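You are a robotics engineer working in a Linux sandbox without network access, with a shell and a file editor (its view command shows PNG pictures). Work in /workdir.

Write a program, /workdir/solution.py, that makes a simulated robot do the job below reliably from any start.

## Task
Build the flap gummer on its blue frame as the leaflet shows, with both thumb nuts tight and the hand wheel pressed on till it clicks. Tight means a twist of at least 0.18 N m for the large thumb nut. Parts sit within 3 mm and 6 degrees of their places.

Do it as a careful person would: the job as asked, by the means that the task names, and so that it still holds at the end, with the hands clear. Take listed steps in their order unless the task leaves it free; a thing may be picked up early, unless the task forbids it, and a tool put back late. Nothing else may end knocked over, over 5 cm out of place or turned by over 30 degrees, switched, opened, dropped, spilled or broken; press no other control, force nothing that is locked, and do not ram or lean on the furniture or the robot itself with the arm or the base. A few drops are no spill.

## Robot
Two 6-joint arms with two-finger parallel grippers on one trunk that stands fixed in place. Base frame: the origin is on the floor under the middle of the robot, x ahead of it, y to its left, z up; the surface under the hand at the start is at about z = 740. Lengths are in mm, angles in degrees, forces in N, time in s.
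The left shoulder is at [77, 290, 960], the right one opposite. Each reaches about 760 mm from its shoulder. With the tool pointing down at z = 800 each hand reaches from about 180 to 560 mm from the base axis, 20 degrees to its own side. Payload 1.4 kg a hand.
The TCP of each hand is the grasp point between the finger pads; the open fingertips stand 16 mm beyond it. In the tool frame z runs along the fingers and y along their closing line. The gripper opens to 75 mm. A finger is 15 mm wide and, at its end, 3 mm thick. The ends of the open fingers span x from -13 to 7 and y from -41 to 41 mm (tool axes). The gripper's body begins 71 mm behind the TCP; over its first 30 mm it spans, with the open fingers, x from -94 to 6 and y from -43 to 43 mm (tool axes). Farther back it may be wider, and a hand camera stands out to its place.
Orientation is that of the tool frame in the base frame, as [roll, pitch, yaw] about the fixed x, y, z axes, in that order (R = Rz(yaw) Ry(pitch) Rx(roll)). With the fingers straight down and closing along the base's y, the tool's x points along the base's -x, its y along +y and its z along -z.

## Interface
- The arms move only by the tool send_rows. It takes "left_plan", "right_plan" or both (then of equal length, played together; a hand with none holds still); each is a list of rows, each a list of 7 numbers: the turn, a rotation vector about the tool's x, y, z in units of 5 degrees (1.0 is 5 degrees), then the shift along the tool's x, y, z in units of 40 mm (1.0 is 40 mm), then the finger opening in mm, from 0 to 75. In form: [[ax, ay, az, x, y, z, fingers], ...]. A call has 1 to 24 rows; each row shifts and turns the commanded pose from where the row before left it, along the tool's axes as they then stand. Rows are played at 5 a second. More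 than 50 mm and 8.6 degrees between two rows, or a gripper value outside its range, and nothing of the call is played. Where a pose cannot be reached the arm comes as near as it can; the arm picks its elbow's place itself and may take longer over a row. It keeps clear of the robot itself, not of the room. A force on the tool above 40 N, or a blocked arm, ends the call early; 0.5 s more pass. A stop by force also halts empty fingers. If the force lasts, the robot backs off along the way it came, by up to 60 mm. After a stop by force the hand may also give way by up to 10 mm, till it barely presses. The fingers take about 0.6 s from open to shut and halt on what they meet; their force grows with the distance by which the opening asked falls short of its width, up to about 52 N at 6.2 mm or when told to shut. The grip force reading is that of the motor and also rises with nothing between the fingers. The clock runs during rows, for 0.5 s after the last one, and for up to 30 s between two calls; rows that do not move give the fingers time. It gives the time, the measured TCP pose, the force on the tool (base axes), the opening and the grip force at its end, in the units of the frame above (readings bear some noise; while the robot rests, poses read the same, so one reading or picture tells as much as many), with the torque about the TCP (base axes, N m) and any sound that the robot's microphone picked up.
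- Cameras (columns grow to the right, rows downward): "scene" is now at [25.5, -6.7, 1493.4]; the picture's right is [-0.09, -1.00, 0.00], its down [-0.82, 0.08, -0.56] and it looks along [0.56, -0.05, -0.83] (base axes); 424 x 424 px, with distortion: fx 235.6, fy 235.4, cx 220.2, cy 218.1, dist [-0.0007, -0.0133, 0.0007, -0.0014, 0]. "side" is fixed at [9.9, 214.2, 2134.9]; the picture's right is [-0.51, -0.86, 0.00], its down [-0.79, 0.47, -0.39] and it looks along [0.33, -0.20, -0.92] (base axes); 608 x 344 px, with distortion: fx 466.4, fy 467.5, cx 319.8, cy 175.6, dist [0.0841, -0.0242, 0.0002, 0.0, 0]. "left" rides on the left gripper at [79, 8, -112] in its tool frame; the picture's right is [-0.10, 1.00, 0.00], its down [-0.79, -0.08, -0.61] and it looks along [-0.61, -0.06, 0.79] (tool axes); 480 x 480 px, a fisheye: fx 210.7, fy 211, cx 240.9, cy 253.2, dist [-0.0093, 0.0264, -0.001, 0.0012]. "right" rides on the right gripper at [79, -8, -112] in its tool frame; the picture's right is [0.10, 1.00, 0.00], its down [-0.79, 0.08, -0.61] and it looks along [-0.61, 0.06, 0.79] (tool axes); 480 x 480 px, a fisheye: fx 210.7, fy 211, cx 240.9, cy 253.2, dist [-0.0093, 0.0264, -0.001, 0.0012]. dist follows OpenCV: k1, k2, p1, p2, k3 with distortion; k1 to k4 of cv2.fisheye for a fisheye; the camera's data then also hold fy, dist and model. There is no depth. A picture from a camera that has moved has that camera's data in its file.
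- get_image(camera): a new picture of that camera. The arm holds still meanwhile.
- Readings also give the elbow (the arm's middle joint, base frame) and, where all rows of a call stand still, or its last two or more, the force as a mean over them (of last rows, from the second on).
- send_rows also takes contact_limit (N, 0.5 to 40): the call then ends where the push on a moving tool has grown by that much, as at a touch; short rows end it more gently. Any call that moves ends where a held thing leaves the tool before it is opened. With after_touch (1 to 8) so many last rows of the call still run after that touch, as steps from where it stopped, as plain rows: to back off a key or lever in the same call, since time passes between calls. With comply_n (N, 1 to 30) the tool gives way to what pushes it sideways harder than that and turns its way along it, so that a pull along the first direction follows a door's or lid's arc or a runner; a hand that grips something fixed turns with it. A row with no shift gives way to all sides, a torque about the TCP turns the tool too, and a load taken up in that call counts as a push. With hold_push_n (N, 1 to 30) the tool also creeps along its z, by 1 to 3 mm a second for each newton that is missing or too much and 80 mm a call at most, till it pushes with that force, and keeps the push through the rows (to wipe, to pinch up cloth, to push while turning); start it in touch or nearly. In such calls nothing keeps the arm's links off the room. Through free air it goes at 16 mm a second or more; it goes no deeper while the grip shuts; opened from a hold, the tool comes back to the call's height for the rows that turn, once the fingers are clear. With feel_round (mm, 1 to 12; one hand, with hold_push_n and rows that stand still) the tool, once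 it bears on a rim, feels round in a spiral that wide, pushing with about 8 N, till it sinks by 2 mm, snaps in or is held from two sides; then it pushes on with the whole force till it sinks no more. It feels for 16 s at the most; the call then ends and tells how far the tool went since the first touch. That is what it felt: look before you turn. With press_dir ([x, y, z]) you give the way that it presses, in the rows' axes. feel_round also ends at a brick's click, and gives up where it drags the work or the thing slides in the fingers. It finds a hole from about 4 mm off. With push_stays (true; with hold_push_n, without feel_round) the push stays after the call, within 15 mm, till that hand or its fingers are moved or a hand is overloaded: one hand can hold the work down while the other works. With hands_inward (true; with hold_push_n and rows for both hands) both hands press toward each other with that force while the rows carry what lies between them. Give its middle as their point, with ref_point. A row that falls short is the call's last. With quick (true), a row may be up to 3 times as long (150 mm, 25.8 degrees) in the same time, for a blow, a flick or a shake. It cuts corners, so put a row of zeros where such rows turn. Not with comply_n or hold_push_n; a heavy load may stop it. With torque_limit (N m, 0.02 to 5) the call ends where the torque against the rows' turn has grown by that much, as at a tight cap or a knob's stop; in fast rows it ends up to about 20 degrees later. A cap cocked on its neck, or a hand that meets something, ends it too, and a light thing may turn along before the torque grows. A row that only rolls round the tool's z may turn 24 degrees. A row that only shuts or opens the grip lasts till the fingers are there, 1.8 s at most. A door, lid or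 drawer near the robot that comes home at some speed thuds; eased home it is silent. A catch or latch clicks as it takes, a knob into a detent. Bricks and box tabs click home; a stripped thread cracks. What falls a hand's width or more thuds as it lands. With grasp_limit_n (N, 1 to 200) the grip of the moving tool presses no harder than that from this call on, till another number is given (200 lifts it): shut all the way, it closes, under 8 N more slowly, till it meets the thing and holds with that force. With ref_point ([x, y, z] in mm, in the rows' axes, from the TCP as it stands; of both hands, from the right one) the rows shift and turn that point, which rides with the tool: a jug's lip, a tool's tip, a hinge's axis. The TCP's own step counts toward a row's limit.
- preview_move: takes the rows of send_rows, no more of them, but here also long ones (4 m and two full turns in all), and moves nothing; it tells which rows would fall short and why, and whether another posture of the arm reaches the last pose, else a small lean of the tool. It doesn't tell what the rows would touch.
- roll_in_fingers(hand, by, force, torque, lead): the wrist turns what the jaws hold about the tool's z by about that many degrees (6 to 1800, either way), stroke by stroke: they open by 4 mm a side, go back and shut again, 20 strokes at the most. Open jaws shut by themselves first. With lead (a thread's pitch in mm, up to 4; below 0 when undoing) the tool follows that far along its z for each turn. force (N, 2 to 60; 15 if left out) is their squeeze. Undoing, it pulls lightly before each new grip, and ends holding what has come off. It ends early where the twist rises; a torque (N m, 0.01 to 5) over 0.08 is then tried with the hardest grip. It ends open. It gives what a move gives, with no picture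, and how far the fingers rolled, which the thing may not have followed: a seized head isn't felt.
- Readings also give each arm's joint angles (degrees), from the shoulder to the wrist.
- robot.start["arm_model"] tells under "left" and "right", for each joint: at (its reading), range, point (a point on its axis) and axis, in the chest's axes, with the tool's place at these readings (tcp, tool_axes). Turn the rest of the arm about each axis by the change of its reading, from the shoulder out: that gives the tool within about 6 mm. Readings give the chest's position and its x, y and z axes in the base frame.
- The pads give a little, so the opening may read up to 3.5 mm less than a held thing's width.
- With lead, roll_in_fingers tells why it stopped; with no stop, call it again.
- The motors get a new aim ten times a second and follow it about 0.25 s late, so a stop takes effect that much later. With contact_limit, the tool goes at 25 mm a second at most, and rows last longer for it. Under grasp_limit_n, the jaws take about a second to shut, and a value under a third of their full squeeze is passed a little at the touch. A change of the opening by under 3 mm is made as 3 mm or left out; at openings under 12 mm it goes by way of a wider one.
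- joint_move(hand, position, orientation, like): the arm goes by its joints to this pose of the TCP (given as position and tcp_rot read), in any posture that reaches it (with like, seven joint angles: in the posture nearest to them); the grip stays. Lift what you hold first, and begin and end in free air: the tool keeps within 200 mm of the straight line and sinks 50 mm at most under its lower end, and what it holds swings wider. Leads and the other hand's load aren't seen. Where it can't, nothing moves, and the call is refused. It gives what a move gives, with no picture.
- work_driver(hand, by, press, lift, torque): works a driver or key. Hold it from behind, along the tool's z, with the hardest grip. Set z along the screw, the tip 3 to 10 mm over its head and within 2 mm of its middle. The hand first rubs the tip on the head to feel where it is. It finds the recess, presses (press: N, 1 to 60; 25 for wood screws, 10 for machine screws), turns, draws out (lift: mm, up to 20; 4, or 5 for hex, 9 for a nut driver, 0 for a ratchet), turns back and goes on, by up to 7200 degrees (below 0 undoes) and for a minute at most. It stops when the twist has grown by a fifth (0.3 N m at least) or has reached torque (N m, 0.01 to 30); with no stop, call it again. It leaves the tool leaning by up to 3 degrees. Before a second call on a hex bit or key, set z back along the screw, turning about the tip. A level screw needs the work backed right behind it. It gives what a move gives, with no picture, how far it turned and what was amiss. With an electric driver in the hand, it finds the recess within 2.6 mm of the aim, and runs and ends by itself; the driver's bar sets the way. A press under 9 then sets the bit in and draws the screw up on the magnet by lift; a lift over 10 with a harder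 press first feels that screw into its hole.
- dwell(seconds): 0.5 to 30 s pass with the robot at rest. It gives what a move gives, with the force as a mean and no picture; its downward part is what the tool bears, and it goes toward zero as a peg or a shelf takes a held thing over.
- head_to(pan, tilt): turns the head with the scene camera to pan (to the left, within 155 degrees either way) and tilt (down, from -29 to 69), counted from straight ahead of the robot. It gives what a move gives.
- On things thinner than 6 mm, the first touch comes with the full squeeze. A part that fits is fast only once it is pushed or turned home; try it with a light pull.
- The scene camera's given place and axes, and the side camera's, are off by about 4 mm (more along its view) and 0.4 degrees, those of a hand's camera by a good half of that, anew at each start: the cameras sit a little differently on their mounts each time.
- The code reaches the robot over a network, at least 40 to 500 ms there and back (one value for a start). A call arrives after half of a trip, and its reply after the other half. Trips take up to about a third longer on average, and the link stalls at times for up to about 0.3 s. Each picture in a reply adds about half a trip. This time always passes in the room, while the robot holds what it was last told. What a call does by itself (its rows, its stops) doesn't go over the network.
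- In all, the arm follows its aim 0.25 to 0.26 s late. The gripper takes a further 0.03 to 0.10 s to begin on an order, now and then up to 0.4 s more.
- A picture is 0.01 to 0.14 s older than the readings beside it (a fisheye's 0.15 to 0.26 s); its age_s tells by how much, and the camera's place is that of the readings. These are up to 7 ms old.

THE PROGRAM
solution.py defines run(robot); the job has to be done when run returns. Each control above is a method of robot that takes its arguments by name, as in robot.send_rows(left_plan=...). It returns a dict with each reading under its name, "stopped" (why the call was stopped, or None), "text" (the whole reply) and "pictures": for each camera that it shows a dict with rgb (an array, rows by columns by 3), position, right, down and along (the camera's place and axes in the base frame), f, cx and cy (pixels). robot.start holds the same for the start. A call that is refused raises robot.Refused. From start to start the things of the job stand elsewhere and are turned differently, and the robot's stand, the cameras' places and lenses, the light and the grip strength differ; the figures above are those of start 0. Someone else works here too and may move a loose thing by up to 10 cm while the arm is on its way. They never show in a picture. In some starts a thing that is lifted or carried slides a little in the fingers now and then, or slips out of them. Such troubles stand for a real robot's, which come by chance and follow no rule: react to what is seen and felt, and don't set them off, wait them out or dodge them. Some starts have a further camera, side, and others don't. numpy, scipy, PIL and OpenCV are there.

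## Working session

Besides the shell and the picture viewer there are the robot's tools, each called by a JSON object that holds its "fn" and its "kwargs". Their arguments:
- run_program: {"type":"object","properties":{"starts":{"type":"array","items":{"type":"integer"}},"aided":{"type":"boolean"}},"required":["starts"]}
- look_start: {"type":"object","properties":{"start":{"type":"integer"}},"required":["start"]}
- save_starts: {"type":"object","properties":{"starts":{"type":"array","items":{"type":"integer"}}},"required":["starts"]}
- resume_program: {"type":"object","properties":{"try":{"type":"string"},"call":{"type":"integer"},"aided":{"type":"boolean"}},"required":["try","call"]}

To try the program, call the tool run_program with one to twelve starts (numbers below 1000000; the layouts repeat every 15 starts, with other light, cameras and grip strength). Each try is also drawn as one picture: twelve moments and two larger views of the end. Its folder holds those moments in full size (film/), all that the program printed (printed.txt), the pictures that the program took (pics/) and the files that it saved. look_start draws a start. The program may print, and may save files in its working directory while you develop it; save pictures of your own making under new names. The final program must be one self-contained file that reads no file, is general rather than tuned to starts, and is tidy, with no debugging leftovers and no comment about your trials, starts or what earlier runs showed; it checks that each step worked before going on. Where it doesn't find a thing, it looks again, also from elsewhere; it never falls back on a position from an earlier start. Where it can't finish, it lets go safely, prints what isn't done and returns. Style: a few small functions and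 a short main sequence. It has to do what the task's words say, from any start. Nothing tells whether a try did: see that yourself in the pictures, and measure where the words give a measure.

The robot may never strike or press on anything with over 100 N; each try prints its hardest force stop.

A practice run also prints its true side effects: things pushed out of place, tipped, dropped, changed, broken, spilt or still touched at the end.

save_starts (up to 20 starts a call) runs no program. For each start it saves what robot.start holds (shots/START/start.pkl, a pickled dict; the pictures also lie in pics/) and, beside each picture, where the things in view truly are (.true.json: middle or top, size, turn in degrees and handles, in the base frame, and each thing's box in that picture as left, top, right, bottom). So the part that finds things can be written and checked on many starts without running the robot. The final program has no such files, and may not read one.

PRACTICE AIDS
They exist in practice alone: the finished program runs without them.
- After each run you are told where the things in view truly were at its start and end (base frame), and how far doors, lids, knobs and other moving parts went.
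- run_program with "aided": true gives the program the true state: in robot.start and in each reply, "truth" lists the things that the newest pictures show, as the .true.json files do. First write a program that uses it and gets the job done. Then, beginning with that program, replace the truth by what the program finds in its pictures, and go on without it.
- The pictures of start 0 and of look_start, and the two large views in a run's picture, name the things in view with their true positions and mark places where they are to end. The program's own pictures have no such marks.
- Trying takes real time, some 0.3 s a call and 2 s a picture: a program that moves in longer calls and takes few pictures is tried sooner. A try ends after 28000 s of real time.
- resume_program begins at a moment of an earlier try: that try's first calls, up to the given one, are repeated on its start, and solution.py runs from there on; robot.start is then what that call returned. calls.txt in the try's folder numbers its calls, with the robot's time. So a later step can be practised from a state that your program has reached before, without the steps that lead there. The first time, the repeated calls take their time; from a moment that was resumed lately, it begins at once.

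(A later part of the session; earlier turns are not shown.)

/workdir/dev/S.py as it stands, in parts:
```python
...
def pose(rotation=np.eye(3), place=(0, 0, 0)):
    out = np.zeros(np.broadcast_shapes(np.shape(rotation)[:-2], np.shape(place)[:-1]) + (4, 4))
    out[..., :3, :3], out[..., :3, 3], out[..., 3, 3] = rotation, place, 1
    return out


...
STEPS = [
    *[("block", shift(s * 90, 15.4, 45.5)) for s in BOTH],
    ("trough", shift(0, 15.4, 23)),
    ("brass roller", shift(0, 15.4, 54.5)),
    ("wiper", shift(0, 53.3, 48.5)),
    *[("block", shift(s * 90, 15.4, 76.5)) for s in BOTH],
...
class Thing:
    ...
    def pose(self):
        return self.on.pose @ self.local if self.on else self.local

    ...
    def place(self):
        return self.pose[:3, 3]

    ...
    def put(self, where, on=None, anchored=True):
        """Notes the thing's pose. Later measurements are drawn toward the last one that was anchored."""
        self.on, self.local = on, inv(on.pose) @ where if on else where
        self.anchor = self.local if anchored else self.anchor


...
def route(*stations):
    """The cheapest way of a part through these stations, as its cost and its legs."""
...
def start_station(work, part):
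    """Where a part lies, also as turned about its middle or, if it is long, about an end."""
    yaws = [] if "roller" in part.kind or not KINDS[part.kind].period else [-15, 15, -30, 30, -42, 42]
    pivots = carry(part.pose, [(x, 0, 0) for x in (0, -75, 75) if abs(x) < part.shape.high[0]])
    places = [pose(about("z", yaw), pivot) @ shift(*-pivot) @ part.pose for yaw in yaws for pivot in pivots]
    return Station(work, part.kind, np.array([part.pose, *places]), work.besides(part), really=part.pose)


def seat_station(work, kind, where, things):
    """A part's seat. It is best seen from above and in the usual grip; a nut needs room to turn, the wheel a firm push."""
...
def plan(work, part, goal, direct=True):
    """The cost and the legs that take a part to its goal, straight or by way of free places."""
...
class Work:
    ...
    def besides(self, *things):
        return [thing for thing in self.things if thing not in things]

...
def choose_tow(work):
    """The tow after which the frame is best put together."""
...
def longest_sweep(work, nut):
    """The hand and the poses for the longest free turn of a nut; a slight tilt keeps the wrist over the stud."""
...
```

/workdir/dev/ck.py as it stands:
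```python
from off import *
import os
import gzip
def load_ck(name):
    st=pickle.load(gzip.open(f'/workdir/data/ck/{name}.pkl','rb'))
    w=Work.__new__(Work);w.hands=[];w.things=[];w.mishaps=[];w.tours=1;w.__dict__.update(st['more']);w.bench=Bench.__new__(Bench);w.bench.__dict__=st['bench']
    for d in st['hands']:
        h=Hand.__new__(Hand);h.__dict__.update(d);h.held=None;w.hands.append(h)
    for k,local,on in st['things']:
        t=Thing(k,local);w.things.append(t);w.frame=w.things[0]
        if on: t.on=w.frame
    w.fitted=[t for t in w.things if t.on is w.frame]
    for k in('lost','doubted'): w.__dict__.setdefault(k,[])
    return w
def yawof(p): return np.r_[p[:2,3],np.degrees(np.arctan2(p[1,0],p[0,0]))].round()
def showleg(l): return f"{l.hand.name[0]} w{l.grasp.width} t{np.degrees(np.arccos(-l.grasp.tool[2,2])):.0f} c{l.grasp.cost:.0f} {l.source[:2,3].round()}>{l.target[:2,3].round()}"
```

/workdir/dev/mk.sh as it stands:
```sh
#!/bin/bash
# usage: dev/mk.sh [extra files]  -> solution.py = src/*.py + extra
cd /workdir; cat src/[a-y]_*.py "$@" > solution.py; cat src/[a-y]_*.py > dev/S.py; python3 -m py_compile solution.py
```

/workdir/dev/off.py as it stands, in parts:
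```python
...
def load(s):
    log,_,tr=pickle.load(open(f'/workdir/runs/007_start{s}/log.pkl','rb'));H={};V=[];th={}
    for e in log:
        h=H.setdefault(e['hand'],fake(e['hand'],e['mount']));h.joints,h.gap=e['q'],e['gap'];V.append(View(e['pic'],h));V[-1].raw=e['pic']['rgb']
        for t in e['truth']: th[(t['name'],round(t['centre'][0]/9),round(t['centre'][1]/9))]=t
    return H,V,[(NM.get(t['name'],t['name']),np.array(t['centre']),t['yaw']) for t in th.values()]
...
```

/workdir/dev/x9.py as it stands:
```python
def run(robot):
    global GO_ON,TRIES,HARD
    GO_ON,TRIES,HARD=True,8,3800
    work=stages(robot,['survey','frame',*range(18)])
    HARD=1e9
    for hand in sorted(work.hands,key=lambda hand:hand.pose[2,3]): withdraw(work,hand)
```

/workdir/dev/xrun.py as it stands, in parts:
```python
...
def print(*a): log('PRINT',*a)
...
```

```bash
cd /workdir && cat src/e_finding.py
```

```text
# ---------------------------------------------------------------- finding things

LYING = np.array([1.5, 1.5, 10, 10, 10, 5])
CELL = 2.0


class TopView:
    """A view laid flat on the bench, as if seen from straight above."""

    def __init__(self, view, size=460):
        self.view, self.eye, self.size = view, view.pose[:3, 3], size
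        ahead = view.pose[:3, :3] @ [0, -.35, .94]
        middle = self.eye[:2] + 200 * ahead[:2]
        steps = (np.arange(size) - size / 2) * CELL
        self.steps = np.float32(middle[:, None] + steps)
        pixels = view.project(carry(inv(view.pose).astype(np.float32), self.grid))
        rgb, self.seen = view.sample(pixels), view.inside(pixels) & ~view.hidden(pixels)
        around = cv2.medianBlur((rgb.mean(-1) * 100).clip(0, 255).astype(np.uint8), 81).astype(np.float32) / 100
        self.tint = np.float16(tint(rgb / around.clip(.6, 1.5)[..., None]))
        slope = ((cv2.Sobel(rgb, -1, 1, 0) + 1j * cv2.Sobel(rgb, -1, 0, 1)) ** 2).sum(-1) / (rgb.mean(-1) + .3) ** 2
        slope *= self.seen / (np.abs(slope) + 1)
        self.slope = cv2.GaussianBlur(slope.real, (0, 0), .8) + 1j * cv2.GaussianBlur(slope.imag, (0, 0), .8)
        self.seen &= norm(self.grid - self.eye) < 560
        grey = (np.abs(tint(rgb)) < [.2, .08, .55]).all(-1) & (self.tint[..., 2] > -.3)
        self.plain = self.seen & grey & (np.abs(self.slope) < .08)
        self.busy = self.seen & (cv2.blur(np.abs(self.slope), (25, 25)) > .03)

    @property
    def grid(self):
        return np.dstack(np.broadcast_arrays(self.steps[0], self.steps[1][:, None], np.float32(BENCH)))

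    def at(self, chart, places):
        return cv2.remap(np.uint8(chart), np.float32(places - self.steps[:, 0]) / CELL, None, cv2.INTER_NEAREST)

    def shows(self, place, radius):
        """Whether most of the bench around a place is in this view."""
        return self.at(self.seen, place[:2] + radius * np.array([[(0, 0), (.7, 0), (-.7, 0), (0, .7), (0, -.7)]])).sum() > 3

    def candidates(self, kind, most, bench=None):
        """Likely poses of a kind of thing, with scores for its colour and outline."""
        _, rest, level, colour, symmetry = KINDS[kind][:5]
        shape, wanted = SHAPES[kind], np.array(COLOURS[colour], np.float32)
        scale = (self.eye[2] - BENCH) / (self.eye[2] - BENCH - rest - level)
        off = ((self.tint - wanted) / np.float32([.15 + .3 * abs(wanted[0]), .2, .6]))[..., np.isfinite(wanted)]
        alike = self.seen * np.exp(-(off ** 2).sum(-1) / 2)
        level_points = np.abs(shape.points[:, 2] - level) < (16 if kind == "block" else .5)
        rim = np.flatnonzero(level_points & (np.abs(shape.tangents[:, 2]) < .1))
        rim = rim[np.linspace(0, len(rim) - 1, 40).astype(int)]
        body = np.vstack([solid.corners for solid in shape.solids if solid.colour == list(COLOURS).index(colour)])
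        area = body.min(0) + np.ptp(body, axis=0) * np.mgrid[.2:.8:4j, .2:.8:3j, 0:1].reshape(3, -1).T
        possible = self.busy & (cv2.dilate(alike, np.ones((int(shape.radius / 6) + 1,) * 2)) > .5)
        spots = np.flatnonzero(possible & (bench.at(bench.top, self.grid) if bench else True))[::1 + int(shape.radius / 35)].astype(np.int32)
        yaws = np.arange(0, symmetry or 1, 30 if kind in ("frame", "block") else 400 / shape.radius)
        scores = np.zeros((len(yaws), len(spots)), np.float32)
        for score, rotation in zip(scores, about("z", yaws)):
            on_rim, on_area = (np.int32(np.round(points @ rotation.T * scale / CELL) @ [1, self.size, 0])[:, None] + spots
                               for points in (shape.points[rim], area))
            due = -np.conj(shape.tangents[rim] @ rotation.T @ [1, 1j, 0]).astype(np.complex64) ** 2
            outline = (due @ self.slope.take(on_rim, mode="clip")).real / len(rim)
            score += (outline + (colour != "steel") * .3) * alike.take(on_area, mode="clip").mean(0)
        places = self.eye + (self.grid.reshape(-1, 3)[spots] - self.eye) / scale - level * UP
        best, found = scores.max(0), []
        while len(found) < most and (best > .17).any():
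            i = best.argmax()
            found.append((pose(about("z", yaws[scores[:, i].argmax()]), places[i]), best[i]))
            best = best * (norm(places - places[i]) > max(25, shape.radius / 2))
        return found


def in_axes(where, spread):
    """A spread of turns and shifts along the base's axes, in the axes of a pose."""
    return np.sqrt(np.square(spread, dtype=float).reshape(2, 3) @ where[:3, :3] ** 2).ravel()


def examine(view, kind, guess, reach=8, others=(), spread=LYING, yaws=None):
    """The best fit of a thing near a guess whose turn is uncertain."""
    shape = SHAPES[kind]
    middle = shift(*carry(guess, shape.middle)[0])
    yaws = yaws or range(0, KINDS[kind].period or 1, 15 if kind in ("frame", "block") else 180)
    try:
        slid = sorted((slide(view, shape, middle @ pose(about("z", yaw)) @ inv(middle) @ guess, reach, others) for yaw in yaws),
                      key=lambda item: -item[1])
        blurs = (4, 3, 1.5, .8) if shape.radius > 60 else (2, 1.2, .8)
        return max((refine(view, shape, where, in_axes(where, spread), others, blurs) for where, _ in slid[:2]),
                   key=lambda fit: fit.share)
    except Trouble:
        return Fit(view, guess, 0, None)


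def agreeing(kind, fits, within):
    """The mean share of those fits that agree with each other, and the good ones among them."""
    if not fits:
        return 0, []
    off = np.array([[difference(a.pose, alike(kind, b.pose, a.pose)) for b in fits] for a in fits])
    agree, shares = (norm(off[..., 3:]) < within) & (norm(off[..., :3]) < 15), np.array([fit.share for fit in fits])
    shares = shares * agree[(agree @ shares ** 4).argmax()]
    return shares.sum() / (len(fits) + .5), [fits[i] for i in np.argsort(-shares) if shares[i] > .7 * shares.max()]


def frame_fits(views, others=()):
    """Fits of the frame in all the views that show it, even if the cameras' places are still rough."""
    tops, rough = [TopView(view) for view in views], np.array([5, 5, 10, 25, 25, 20])
    fits = [examine(top.view, "frame", guess, 40, others, rough) for top in tops for guess, _ in top.candidates("frame", 2)]
    best = max(fits, key=lambda fit: fit.share, default=None)
    if best is None or best.share < .3:
        raise Trouble("the frame is not to be seen")
    guess = levelled("frame", best.pose)
    fits += [examine(top.view, "frame", guess, 50, others, rough, (-7, 0, 7)) for top in tops if top.shows(guess[:3, 3], 60)]
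    return agreeing("frame", list({fit.view: fit for fit in sorted(fits, key=lambda fit: fit.share)}.values()), 60)[1]


def nearest_views(tops, place, radius):
    return [top.view for top in sorted(tops, key=lambda top: norm(top.eye - place)) if top.shows(place, radius)]


def confirm(tops, kind, guess, others=(), most=4, yaws=None):
    """Fits a thing in the nearest views that show its place."""
    radius = SHAPES[kind].radius
    views = nearest_views(tops, guess[:3, 3], radius)[:most]
    return agreeing(kind, [examine(view, kind, guess, 9 + radius / 6, others, yaws=yaws) for view in views], 20)


def identify(tops, kind, place, others, ways):
    """Tries a thing in these stances, and turned all ways, at a place where something shows. Gives a sighting."""
    radius = SHAPES[kind].radius
    turns = [range(0, 360 if way[2, 2] < .9 else KINDS[kind].period or 1, int(np.clip(600 / radius, 7, 20))) for way in ways]
    fits = [examine(view, kind, on_bench(*place[:2], 0) @ way, 14 + radius / 5, others, yaws=yaws)
            for view in nearest_views(tops, place, radius)[:2] for way, yaws in zip(ways, turns)]
    tried = [confirm(tops, kind, levelled(kind, fit.pose), others, 3, [0])
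             for fit in sorted(fits, key=lambda fit: -fit.share)[:3] if fit.share > .2]
    share, fits = max(tried, key=lambda item: item[0], default=(0, []))
    return share, kind, fits


def sightings(tops, bench, kinds, others=()):
    """Things of these kinds in the top views, each as its support, its kind and its fits."""
    found = []
    for kind in kinds:
        count, groups = KINDS[kind].count, []
        rest = sorted((item for top in tops for item in top.candidates(kind, count + 1, bench)), key=lambda item: -item[1])
        while rest:
            same = norm(np.array([(guess - rest[0][0])[:2, 3] for guess, _ in rest])) < 15 + SHAPES[kind].radius * .4
            group, rest = (list(itertools.compress(rest, which)) for which in (same, ~same))
            groups.append((sum(score for _, score in group[:3]), group[0][0]))
        groups = [(score, guess) for score, guess in groups if "roller" in kind or bench.around(Thing(kind, guess).corners, far=40) > .3]
        for score, guess in sorted(groups, key=lambda item: -item[0])[:count + 3]:
            share, fits = confirm(tops, kind, guess, others)
            found.append((share * score ** .5, kind, fits))
    return found


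class Bench:
    """A map of the bench: what lies behind its front edge, and where its top shows bare."""
    STEP, SIZE = 4, 500

    def __init__(self, tops, frame):
        self.places = np.float32((np.mgrid[:self.SIZE, :self.SIZE][::-1].transpose(1, 2, 0) - self.SIZE / 2) * self.STEP)
        seen, plain = self.votes(tops)
        hull = ConvexHull(self.places[self.joined(plain > .55 * seen, frame)])
        lengths = norm(np.diff(hull.points[hull.simplices], axis=1))[:, 0]
        front = hull.equations[(lengths * hull.equations[:, 2].clip(-1, 1)).argmax()]
        self.top = self.places @ front[:2] + front[2] < 0
        self.bare, self.strange = self.top & (plain > .3 * seen), self.top

    def joined(self, chart, frame):
        """The part of a chart that hangs together with the frame's place."""
        labels = cv2.connectedComponents(cv2.erode(np.uint8(chart), np.ones((3, 3))) | self.covered([frame.corners], 50))[1]
        return labels == self.at(labels, frame.place)

    def votes(self, tops, things=()):
        """For each cell, in how many views it shows beside these things, and in how many it looks plain."""
        seen = plain = 0
        for top in tops:
            rays = [thing.corners - top.eye for thing in things]
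            free = 1 - self.covered([top.eye + ray * (BENCH - top.eye[2]) / np.minimum(ray[:, 2:], -40) for ray in rays], 8)
            seen, plain = seen + free * top.at(top.seen, self.places), plain + free * top.at(top.plain, self.places)
        return seen, plain

    def spots(self, tops, things):
        """The places of small things in these views which the known things do not explain."""
        seen, plain = self.votes(tops, things)
        strange = cv2.morphologyEx(np.uint8(self.top & (plain < .45 * seen)), cv2.MORPH_OPEN, np.ones((4, 4)))
        _, _, sizes, middles = cv2.connectedComponentsWithStats(strange)
        places = [np.r_[(middle - self.SIZE / 2) * self.STEP, BENCH] for size, middle in zip(sizes, middles) if size[4] < 1200]
        return [place for place in places if self.around(place[None], 44, 68) > .3]

    def cells(self, places):
        return np.int32(places[..., :2] / self.STEP + self.SIZE / 2 + .5).clip(0, self.SIZE - 1)

    def at(self, chart, places):
        return chart[tuple(np.moveaxis(self.cells(places), -1, 0)[::-1])]

    def covered(self, corners, margin=0):
        """The cells under each of these sets of points."""
        chart = np.zeros((self.SIZE, self.SIZE), np.uint8)
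        for points in corners:
            cv2.fillConvexPoly(chart, cv2.convexHull(self.cells(points)), 1)
        return cv2.dilate(chart, cv2.getStructuringElement(cv2.MORPH_ELLIPSE, (margin // self.STEP * 2 + 1,) * 2))

    def around(self, corners, near=16, far=28):
        """How much of the top is bare around these points."""
        return self.bare[self.covered([corners], far) > self.covered([corners], near)].mean()

    def account_for(self, tops, things):
        """What the known things cover or hide counts as bare."""
        seen, plain = self.votes(tops, things)
        bare = (plain > .3 * seen) | self.covered([thing.corners for thing in things], 16) | (seen == 0) & (norm(self.places) < 750)
        self.bare = self.top & self.joined(cv2.morphologyEx(bare, cv2.MORPH_CLOSE, np.ones((4, 4))), things[0])
        self.strange = cv2.dilate(cv2.erode(np.uint8(self.top > self.bare), np.ones((8, 8))), np.ones((20, 20)))

    def room(self, corners, edge=True):
        """For each cell, how far it is from strange things, from these sets of points and from the bench's edge."""
        free = self.bare if edge else self.bare | cv2.dilate(np.uint8(~self.top), np.ones((7, 7)))
        return cv2.distanceTransform(np.uint8(free > self.covered(corners)), cv2.DIST_L2, 5) * self.STEP


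def align_camera(hand, views):
    """Corrects the camera's place on the gripper by how the fingers show in its pictures."""
    fingers = Shape(*finger(-1, hand.gap, colour="black")[:2], *finger(1, hand.gap, colour="black")[:2])
    fits = [refine(view, fingers, hand.tool_at(view.joints), [.2, .2, .2, 3, 3, 3], None, (4, 3, 2, 1, .8)) for view in views]
    best = sorted(fits, key=lambda fit: -fit.share)[:5]
    hand.mount = shift(*-np.median([(hand.mount @ fit.in_camera)[:3, 3] for fit in best], 0)) @ hand.mount


def calibrate(hands, seen):
    """Finds the joints' zero errors, and the things' poses, with which all the fits of each thing agree."""
    things = [thing for thing, _ in seen]
    index, fits = zip(*[(i, fit) for i, (_, fits) in enumerate(seen) for fit in fits])
    views = list({id(fit.view): fit.view for fit in fits}.values())
    start, in_camera = np.array([thing.pose for thing in things]), np.array([fit.in_camera for fit in fits])
    for where, i, fit in zip(in_camera, index, fits):
        where[:] = inv(fit.view.pose) @ alike(things[i].kind, fit.pose, start[i])
    floor = np.diag(np.square([.4, .4, .4, 1.5, 1.5, 1.5]))
    weights = np.array([np.linalg.cholesky(inv(inv(fit.certainty / 4 + 1e-4 * np.eye(6)) + floor)).T for fit in fits])
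    weights[[KINDS[things[i].kind].period == 0 for i in index], :, 2] = 0

    def errors(values):
        for hand, offsets in zip(hands, values[:12].reshape(2, 6)):
            hand.offsets = offsets
        moves = values[12:].reshape(-1, 3)
        poses = pose(about("z", moves[:, 2]) @ start[:, :3, :3], start[:, :3, 3] + moves * [1, 1, 0])
        for thing, where in zip(things, poses):
            thing.put(where)
        cameras = {id(view): view.pose for view in views}
        off = difference(np.array([cameras[id(fit.view)] for fit in fits]) @ in_camera, poses[list(index)])
        return np.r_[np.einsum("ijk,ik->ij", weights, off).ravel(), values[:12] / np.tile([.7, 1, 1, 2, 2, 2], 2), values[12:] / 50]

    values = np.r_[hands[0].offsets, hands[1].offsets, np.zeros(3 * len(things))]
    errors(least_squares(errors, values, loss="soft_l1", x_scale="jac", max_nfev=15).x)


def overlap(a, b):
    """Whether the middle of one thing lies within the outline of the other, or nearly."""
    return any((np.abs(carry(inv(p.pose) @ q.pose, q.shape.middle)[0] - p.shape.middle)
                < p.shape.high - p.shape.middle + 12).all() for p, q in ((a, b), (b, a)))


def bench_around(view, part, others):
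    """How much of the bench shows close around a small part; little, if it is only a piece of some other thing."""
    if part.shape.radius > 45:
        return 1
    radii = part.shape.high[:2].max() + np.array([10, 40, 60])
    rings = np.insert(part.place[:2] + radii[:, None, None] * unit(circle(10)), 2, BENCH, -1)
    rays = unit(carry(inv(view.pose), rings))
    pixels, depths = view.project(rays), cast(view.scene(part.shape, part.pose, others), np.vstack(rays))[0]
    rgb, seen = view.sample(pixels), view.inside(pixels) & (depths.reshape(3, -1) > 1e3)
    grey = (np.abs(tint(rgb[0] / np.median(rgb[seen], 0))) < [.2, .08, .3]).all(-1) if seen.any() else seen[0]
    return (grey[seen[0]].sum() + 1) / (seen[0].sum() + 1)


def newcomer(things, kind, fits):
    """The thing that these fits show, if one of its kind is missing and its place is not taken."""
    if fits and missing(things, kind):
        new = Thing(kind, levelled(kind, fits[0].pose))
        return None if any(overlap(new, thing) for thing in things if thing.kind in KINDS) else new


def add_things(work, found, least):
    """Adds the likeliest of the sightings; gives the new things with their fits."""
    def credit(kind, fit):
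        part = Thing(kind, fit.pose)
        return work.trust(part) * min(1, .2 + bench_around(fit.view, part, work.things))

    added, found = [], [(support * credit(kind, fits[0]), kind, fits) for support, kind, fits in found if fits]
    for support, kind, fits in sorted(found, key=lambda item: -item[0]):
        if support > least and (new := newcomer(work.things, kind, fits)):
            work.things.append(new)
            added.append((new, fits))
    return added


def missing(things, kind):
    return sum(thing.kind == kind for thing in things) < KINDS[kind].count


def add_furniture(work, tops):
    """Adds the rest under the feed table, and the rack, on which the brass roller lies beside the red one."""
    things, added = work.things, []
    kinds = {thing.kind: thing.pose for thing in things if not thing.on}
    if "table" in kinds and "rest" not in kinds:
        things.append(Thing("rest", kinds["table"] @ shift(z=-KINDS["table"].rest)))
    if "red roller" in kinds and missing(things, "brass roller"):
        racks = [Thing("rack", kinds["red roller"] @ shift(0, s * 40, -KINDS["red roller"].rest)) for s in BOTH]
        tried = [confirm(tops, "brass roller", kinds["red roller"] @ shift(0, s * 80), [*things, rack])
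                 for s, rack in zip(BOTH, racks)]
        (share, fits), rack = max(zip(tried, racks), key=lambda item: item[0][0])
        added = add_things(work, [(share, "brass roller", fits)], .15)
        things += [rack] if added and "rack" not in kinds else []
    return added
```

```bash
cd /workdir && cat > dev/t_pl.py <<'E'
from ck import *
import sys
for s in sys.argv[1:]:
    fs=sorted(glob.glob(f'data/ck/{s}_*.pkl'),key=os.path.getmtime)
    fs=[f for f in fs if os.path.getmtime(f)>os.path.getmtime(fs[-1])-9000]
    sts=[(f,pickle.load(gzip.open(f,'rb'))['tag']) for f in fs];out=[]
    for f,tag in sts:
        w=load_ck(os.path.basename(f)[:-4]);t0=time.process_time()
        if tag=='frame':
            t=choose_tow(w);out.append(f'tow{len(t.strokes)}/{t.cost:.0f}({time.process_time()-t0:.0f}s)')
        elif tag!='end':
            kind,seat=STEPS[tag]
            pl=[(*plan(w,p,seat_station(w,kind,w.frame.pose@seat,w.besides(p))),p) for p in w.loose if p.kind==kind]
            if not pl: out.append(f'{tag}:none');continue
            c,legs,p=min(pl,key=lambda x:x[0]);o=f'{tag}:{c:.0f}/{len(legs)}'
            if kind=='nut':
                p.put(w.frame.pose@seat,w.frame);t1=time.process_time()
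                try: h,tl=longest_sweep(w,p);o+=f'[{h.name[0]}{len(tl)*5} {time.process_time()-t1:.0f}s]'
                except Trouble: o+='[NONE]'
            out.append(o)
    print(s,*out,flush=True)
E
(./py dev/t_pl.py 55 69 29 35 47 & ./py dev/t_pl.py 46 53 52 45 57; wait) 2>&1 | tail -20
```

```text
46 13:27/1[l235 0s] tow2/15(5s) 0:9/1 1:18/2 2:12/1 3:12/1 4:11/1 5:9/1 6:19/2 7:10/1 8:14/1 9:22/2 10:13/1 11:21/2 12:21/2[l235 0s] 13:31/2[l240 0s] 14:15/1 15:34/2 16:18/1 17:24/2
55 5:9/1 6:13/1 7:10/1 8:23/2 tow2/13(9s) 0:9/1 1:9/1 2:13/1 3:12/1 4:11/1 5:9/1 6:13/1 7:10/1 8:22/2 9:22/2 10:13/1 11:21/2 12:10/1[r235 0s] 13:inf/0[l240 0s] 14:24/2 15:26/2 16:24/2 17:24/2
53 tow1/5(3s) 0:10/1 1:9/1 2:10/1 3:11/1 4:18/1 5:13/1 6:18/2 7:9/1 8:23/2 9:20/1 10:15/1 11:none 12:19/2[l235 0s] 13:16/1[r240 0s]
69 tow2/11(3s) 0:9/1 1:9/1 2:10/1 3:13/1 4:21/1 5:14/1 6:13/1 7:11/1 8:15/1 9:21/2 10:14/1 11:13/1 12:10/1[l240 0s] 13:21/2[l240 0s] 14:16/1 15:inf/0
52 tow4/23(6s) 0:9/1 1:9/1 2:11/1 3:14/1 4:9/1 5:9/1 6:21/2 7:18/1 8:11/1 9:24/2 10:13/1 11:18/1 12:9/1[r235 0s] 13:10/1[l240 0s] 14:26/2 15:18/1 16:12/1 17:27/2
29 tow1/7(2s) 0:10/1 1:10/1 2:11/1 3:14/1 4:9/1 5:21/2 6:21/2 7:11/1 8:16/1 9:19/1 10:15/1 11:24/2 12:21/1[l240 0s] 13:15/1[r235 0s] 14:16/1 15:15/1
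35 tow2/14(4s) 0:9/1 1:10/1 2:11/1 3:15/1 4:10/1 5:11/1 6:49/2 7:19/1 8:12/1 9:12/1 10:13/1 11:14/1 12:10/1[r235 0s] 13:11/1[l235 0s] 14:27/1 15:36/2 16:19/1 17:15/1
45 14:21/1 tow2/27(9s) 0:14/1 1:12/1 2:10/1 3:16/1 4:10/1 5:21/2 6:41/1 7:18/1 8:34/2 9:35/2 10:25/2 11:30/2 12:29/2[l240 0s] 13:29/2[l235 0s] 14:19/1 15:47/3 16:19/1 17:24/2
47 tow2/14(3s) 0:9/1 1:9/1 2:10/1 3:14/1 4:9/1 5:9/1 6:16/1 7:13/1 8:11/1 9:49/2 10:12/1 11:12/1 12:9/1[r235 0s] 13:9/1[r235 0s] 14:23/1 15:17/1 16:12/1 17:13/1
57 tow2/14(4s) 0:19/2 1:9/1 2:10/1 3:14/1 4:13/1 5:19/2 6:none 7:inf/0 8:12/1 9:16/1 10:13/1 11:14/1 12:10/1[r235 0s] 13:21/2[l235 0s] 14:24/1 15:33/2 16:15/1 17:inf/0
```

```bash
cd /workdir && ls -lt --time-style=+%H:%M data/ck/57_* | head -24 | awk '{print $6,$7}' | tr '\n' ' '; grep -n "CHECKPOINT\| plan " runs/024_start57/log.txt | cut -c1-170 | sed -n '12,24p;50,70p'
```

```text
07:02 data/ck/57_3780.2.pkl 06:58 data/ck/57_3590.8.pkl 06:56 data/ck/57_3520.0.pkl 06:52 data/ck/57_3368.8.pkl 06:50 data/ck/57_3277.7.pkl 06:38 data/ck/57_2906.9.pkl 06:21 data/ck/57_2387.7.pkl 06:19 data/ck/57_2323.5.pkl 06:18 data/ck/57_2269.9.pkl 06:17 data/ck/57_2205.3.pkl 06:15 data/ck/57_2115.0.pkl 06:10 data/ck/57_1860.5.pkl 06:03 data/ck/57_1540.4.pkl 06:01 data/ck/57_1430.3.pkl 05:58 data/ck/57_1325.9.pkl 05:57 data/ck/57_1257.6.pkl 05:50 data/ck/57_939.0.pkl 05:48 data/ck/57_867.5.pkl 05:45 data/ck/57_712.0.pkl 05:35 data/ck/57_209.2.pkl 04:19 data/ck/57_1757.5.pkl 04:17 data/ck/57_1684.5.pkl 04:16 data/ck/57_1625.0.pkl 04:09 data/ck/57_1409.3.pkl 182:[ 293  712.0] plan block 20.4 l w26.6 t0 c0 [496. 149.]>[380. 172.] q[-23.  39.  12. -50.  -0. -10.] || r w20.6 t30 c0 [380. 172.]>[ 456. -143.] q[ 23.  26.  24. -79.
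198:[ 316  767.2] plan block 17.2 l w20.6 t40 c0 [361. 570.]>[ 456. -143.] q[ -62.   72.  -46.  -39.   38. -114.] 
199:[ 316  767.2] plan block 19.3 l w20.6 t0 c0 [448. 204.]>[376. 164.] q[-16.  33.  23. -55.  -0.  74.] || r w20.6 t20 c0 [376. 164.]>[ 456. -143.] q[ 22.  32.  11. -62.
200:[ 316  767.2] plan block 20.4 l w26.6 t0 c0 [496. 149.]>[380. 172.] q[-23.  39.  12. -50.  -0. -10.] || r w20.6 t30 c0 [380. 172.]>[ 456. -143.] q[ 23.  26.  24. -79.
238:[ 360  867.5] CHECKPOINT 1
239:[ 360  867.5] plan block 9.1 l w20.6 t10 c0 [448. 204.]>[420.  37.] q[-35.  45. -12. -39.   7.  43.] 
240:[ 360  867.5] plan block 9.3 l w20.6 t20 c0 [496. 149.]>[420.  37.] q[-38.  38.  -1. -50.  14.  45.] 
278:[ 395  939.0] CHECKPOINT 2
279:[ 395  939.0] plan trough 10.4 l w50 t20 c0 [461. 332.]>[433. -51.] q[-42.  56. -23. -48. -12. -38.] 
421:[ 476 1110.0] plan trough 14.5 l w50 t20 c0 [466. 332.]>[434. -54.] q[-42.  56. -24. -46. -13. -38.] 
548:[ 552 1257.6] CHECKPOINT 3
549:[ 552 1257.6] plan brass roller 13.8 l w34 t10 c0 [579. 313.]>[433. -53.] q[-53.  50. -10. -62.  21. -36.] 
600:[ 581 1325.9] CHECKPOINT 4
1304:[1387 3277.7] CHECKPOINT 14
1305:[1387 3277.7] plan wheel 21.2 l w54 t53 c0 [ 380. -243.]>[414.  52.] q[-11.  60.  -7. -22. -51. 111.] 
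1351:[1427 3368.8] CHECKPOINT 15
1352:[1427 3368.8] plan table 33.3 r w56 t20 c0 [ 603. -298.]>[ 436. -316.] q[-16.  48.   8. -49.  20. -71.] || r w56 t0 c0 [ 436. -316.]>[487. -46.] q[  27.   56.  -31. 
1363:[1448 3424.9] plan table 16.7 r w56 t0 c0 [ 434. -313.]>[487. -46.] q[  27.   56.  -31.  -23.    0. -104.] 
1411:[1498 3520.0] CHECKPOINT 16
1412:[1498 3520.0] plan fence inf  
1413:[1498 3520.0] plan fence 15.0 r w51.6 t0 c0 [ 523. -204.]>[ 502. -113.] q[ 28.  57. -35. -21.   1.  73.] 
1448:[1532 3590.8] CHECKPOINT 17
1449:[1532 3590.8] plan fence inf  
1463:[1550 3633.8] plan fence 39.7 r w14 t53 c0 [ 745. -195.]>[ 400. -344.] q[-26.  36.  35. -74.  54.  85.] || r w51.6 t10 c0 [ 400. -344.]>[477.  18.] q[  31.   58.  -3
1479:[1574 3688.1] plan fence 14.5 r w51.6 t10 c0 [ 402. -342.]>[477.  18.] q[  31.   58.  -35.  -26.   10. -109.] 
1556:[1619 3780.2] CHECKPOINT end
```

```bash
cd /workdir && cat > /tmp/t.py <<'E'
from ck import *
w=load_ck('57_1860.5');print([(t.kind,t.place.round()) for t in w.loose if 'roller' in t.kind],[t.kind for t in w.things])
p=[p for p in w.loose if p.kind=='red roller'][0];kind,seat=STEPS[7]
a=start_station(w,p);b=seat_station(w,kind,w.frame.pose@seat,w.besides(p))
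print(route(a,a)[0],route(b,b)[0],route(a,b)[0]);print(yawof(w.frame.pose))
E
./py /tmp/t.py; awk '/CHECKPOINT 7/,/CHECKPOINT 8/' runs/024_start57/log.txt | grep -v "fit\|settle\|lower" | cut -c1-150 | head -30
```

```text
[('red roller', array([652., 297., 754.]))] ['frame', 'block', 'wiper', 'block', 'block', 'rest', 'brass roller', 'rack', 'trough', 'buffer', 'buffer', 'table', 'nut', 'fence', 'wheel', 'nut', 'fence', 'cap', 'red roller', 'cap', 'block']
inf 9.410244193327454 inf
[449. -48. 102.]
[ 818 1860.5] CHECKPOINT 7
[ 818 1860.5] plan red roller inf  
[ 894 2013.8] survey 21 missing [] offsets [-0.2 -0.3 -0.5 -0.8  0.1  2.7] [-0.8 -0.8  0.1 -0.7 -0.8 -0.4] cpu20
[ 894 2013.8] plan red roller 17.4 l w27.8 t0 c0 [650. 296.]>[435. -55.] q[-54.  59. -32. -38.  27. -31.] 
[ 908 2069.2]    grip 0/200 -> 27.2 50.5 z 36.3 F [-5.2, -0.4, -0.4]
[ 909 2071.9] pick True 
[ 925 2103.9]    dip 15.6 went 7.9 F [1.5, -3.4, -0.7]
[ 925 2103.9] enter  
[ 927 2109.0] sink True 
[ 928 2110.7]    grip 0/200 -> 27.2 50.1 z 100.2 F [-0.4, 1.1, -1.6]
[ 929 2112.3]    grip 35/200 -> 35.2 0.1 z 100.1 F [-2.1, 2.1, -0.8]
[ 931 2115.0] see_mounted [ 0.   0.  -0.1  1.4  2.1  0.6] 
[ 931 2115.0] mount  
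[ 931 2115.0] CHECKPOINT 8
```

```bash
cd /workdir && dev/mk.sh dev/xrun.py dev/x9.py && rm -rf src_025 && cp -r src src_025 && df -h /workdir | tail -1
```

```text
/dev/vda        252G  6.4G   75G   8% /
```

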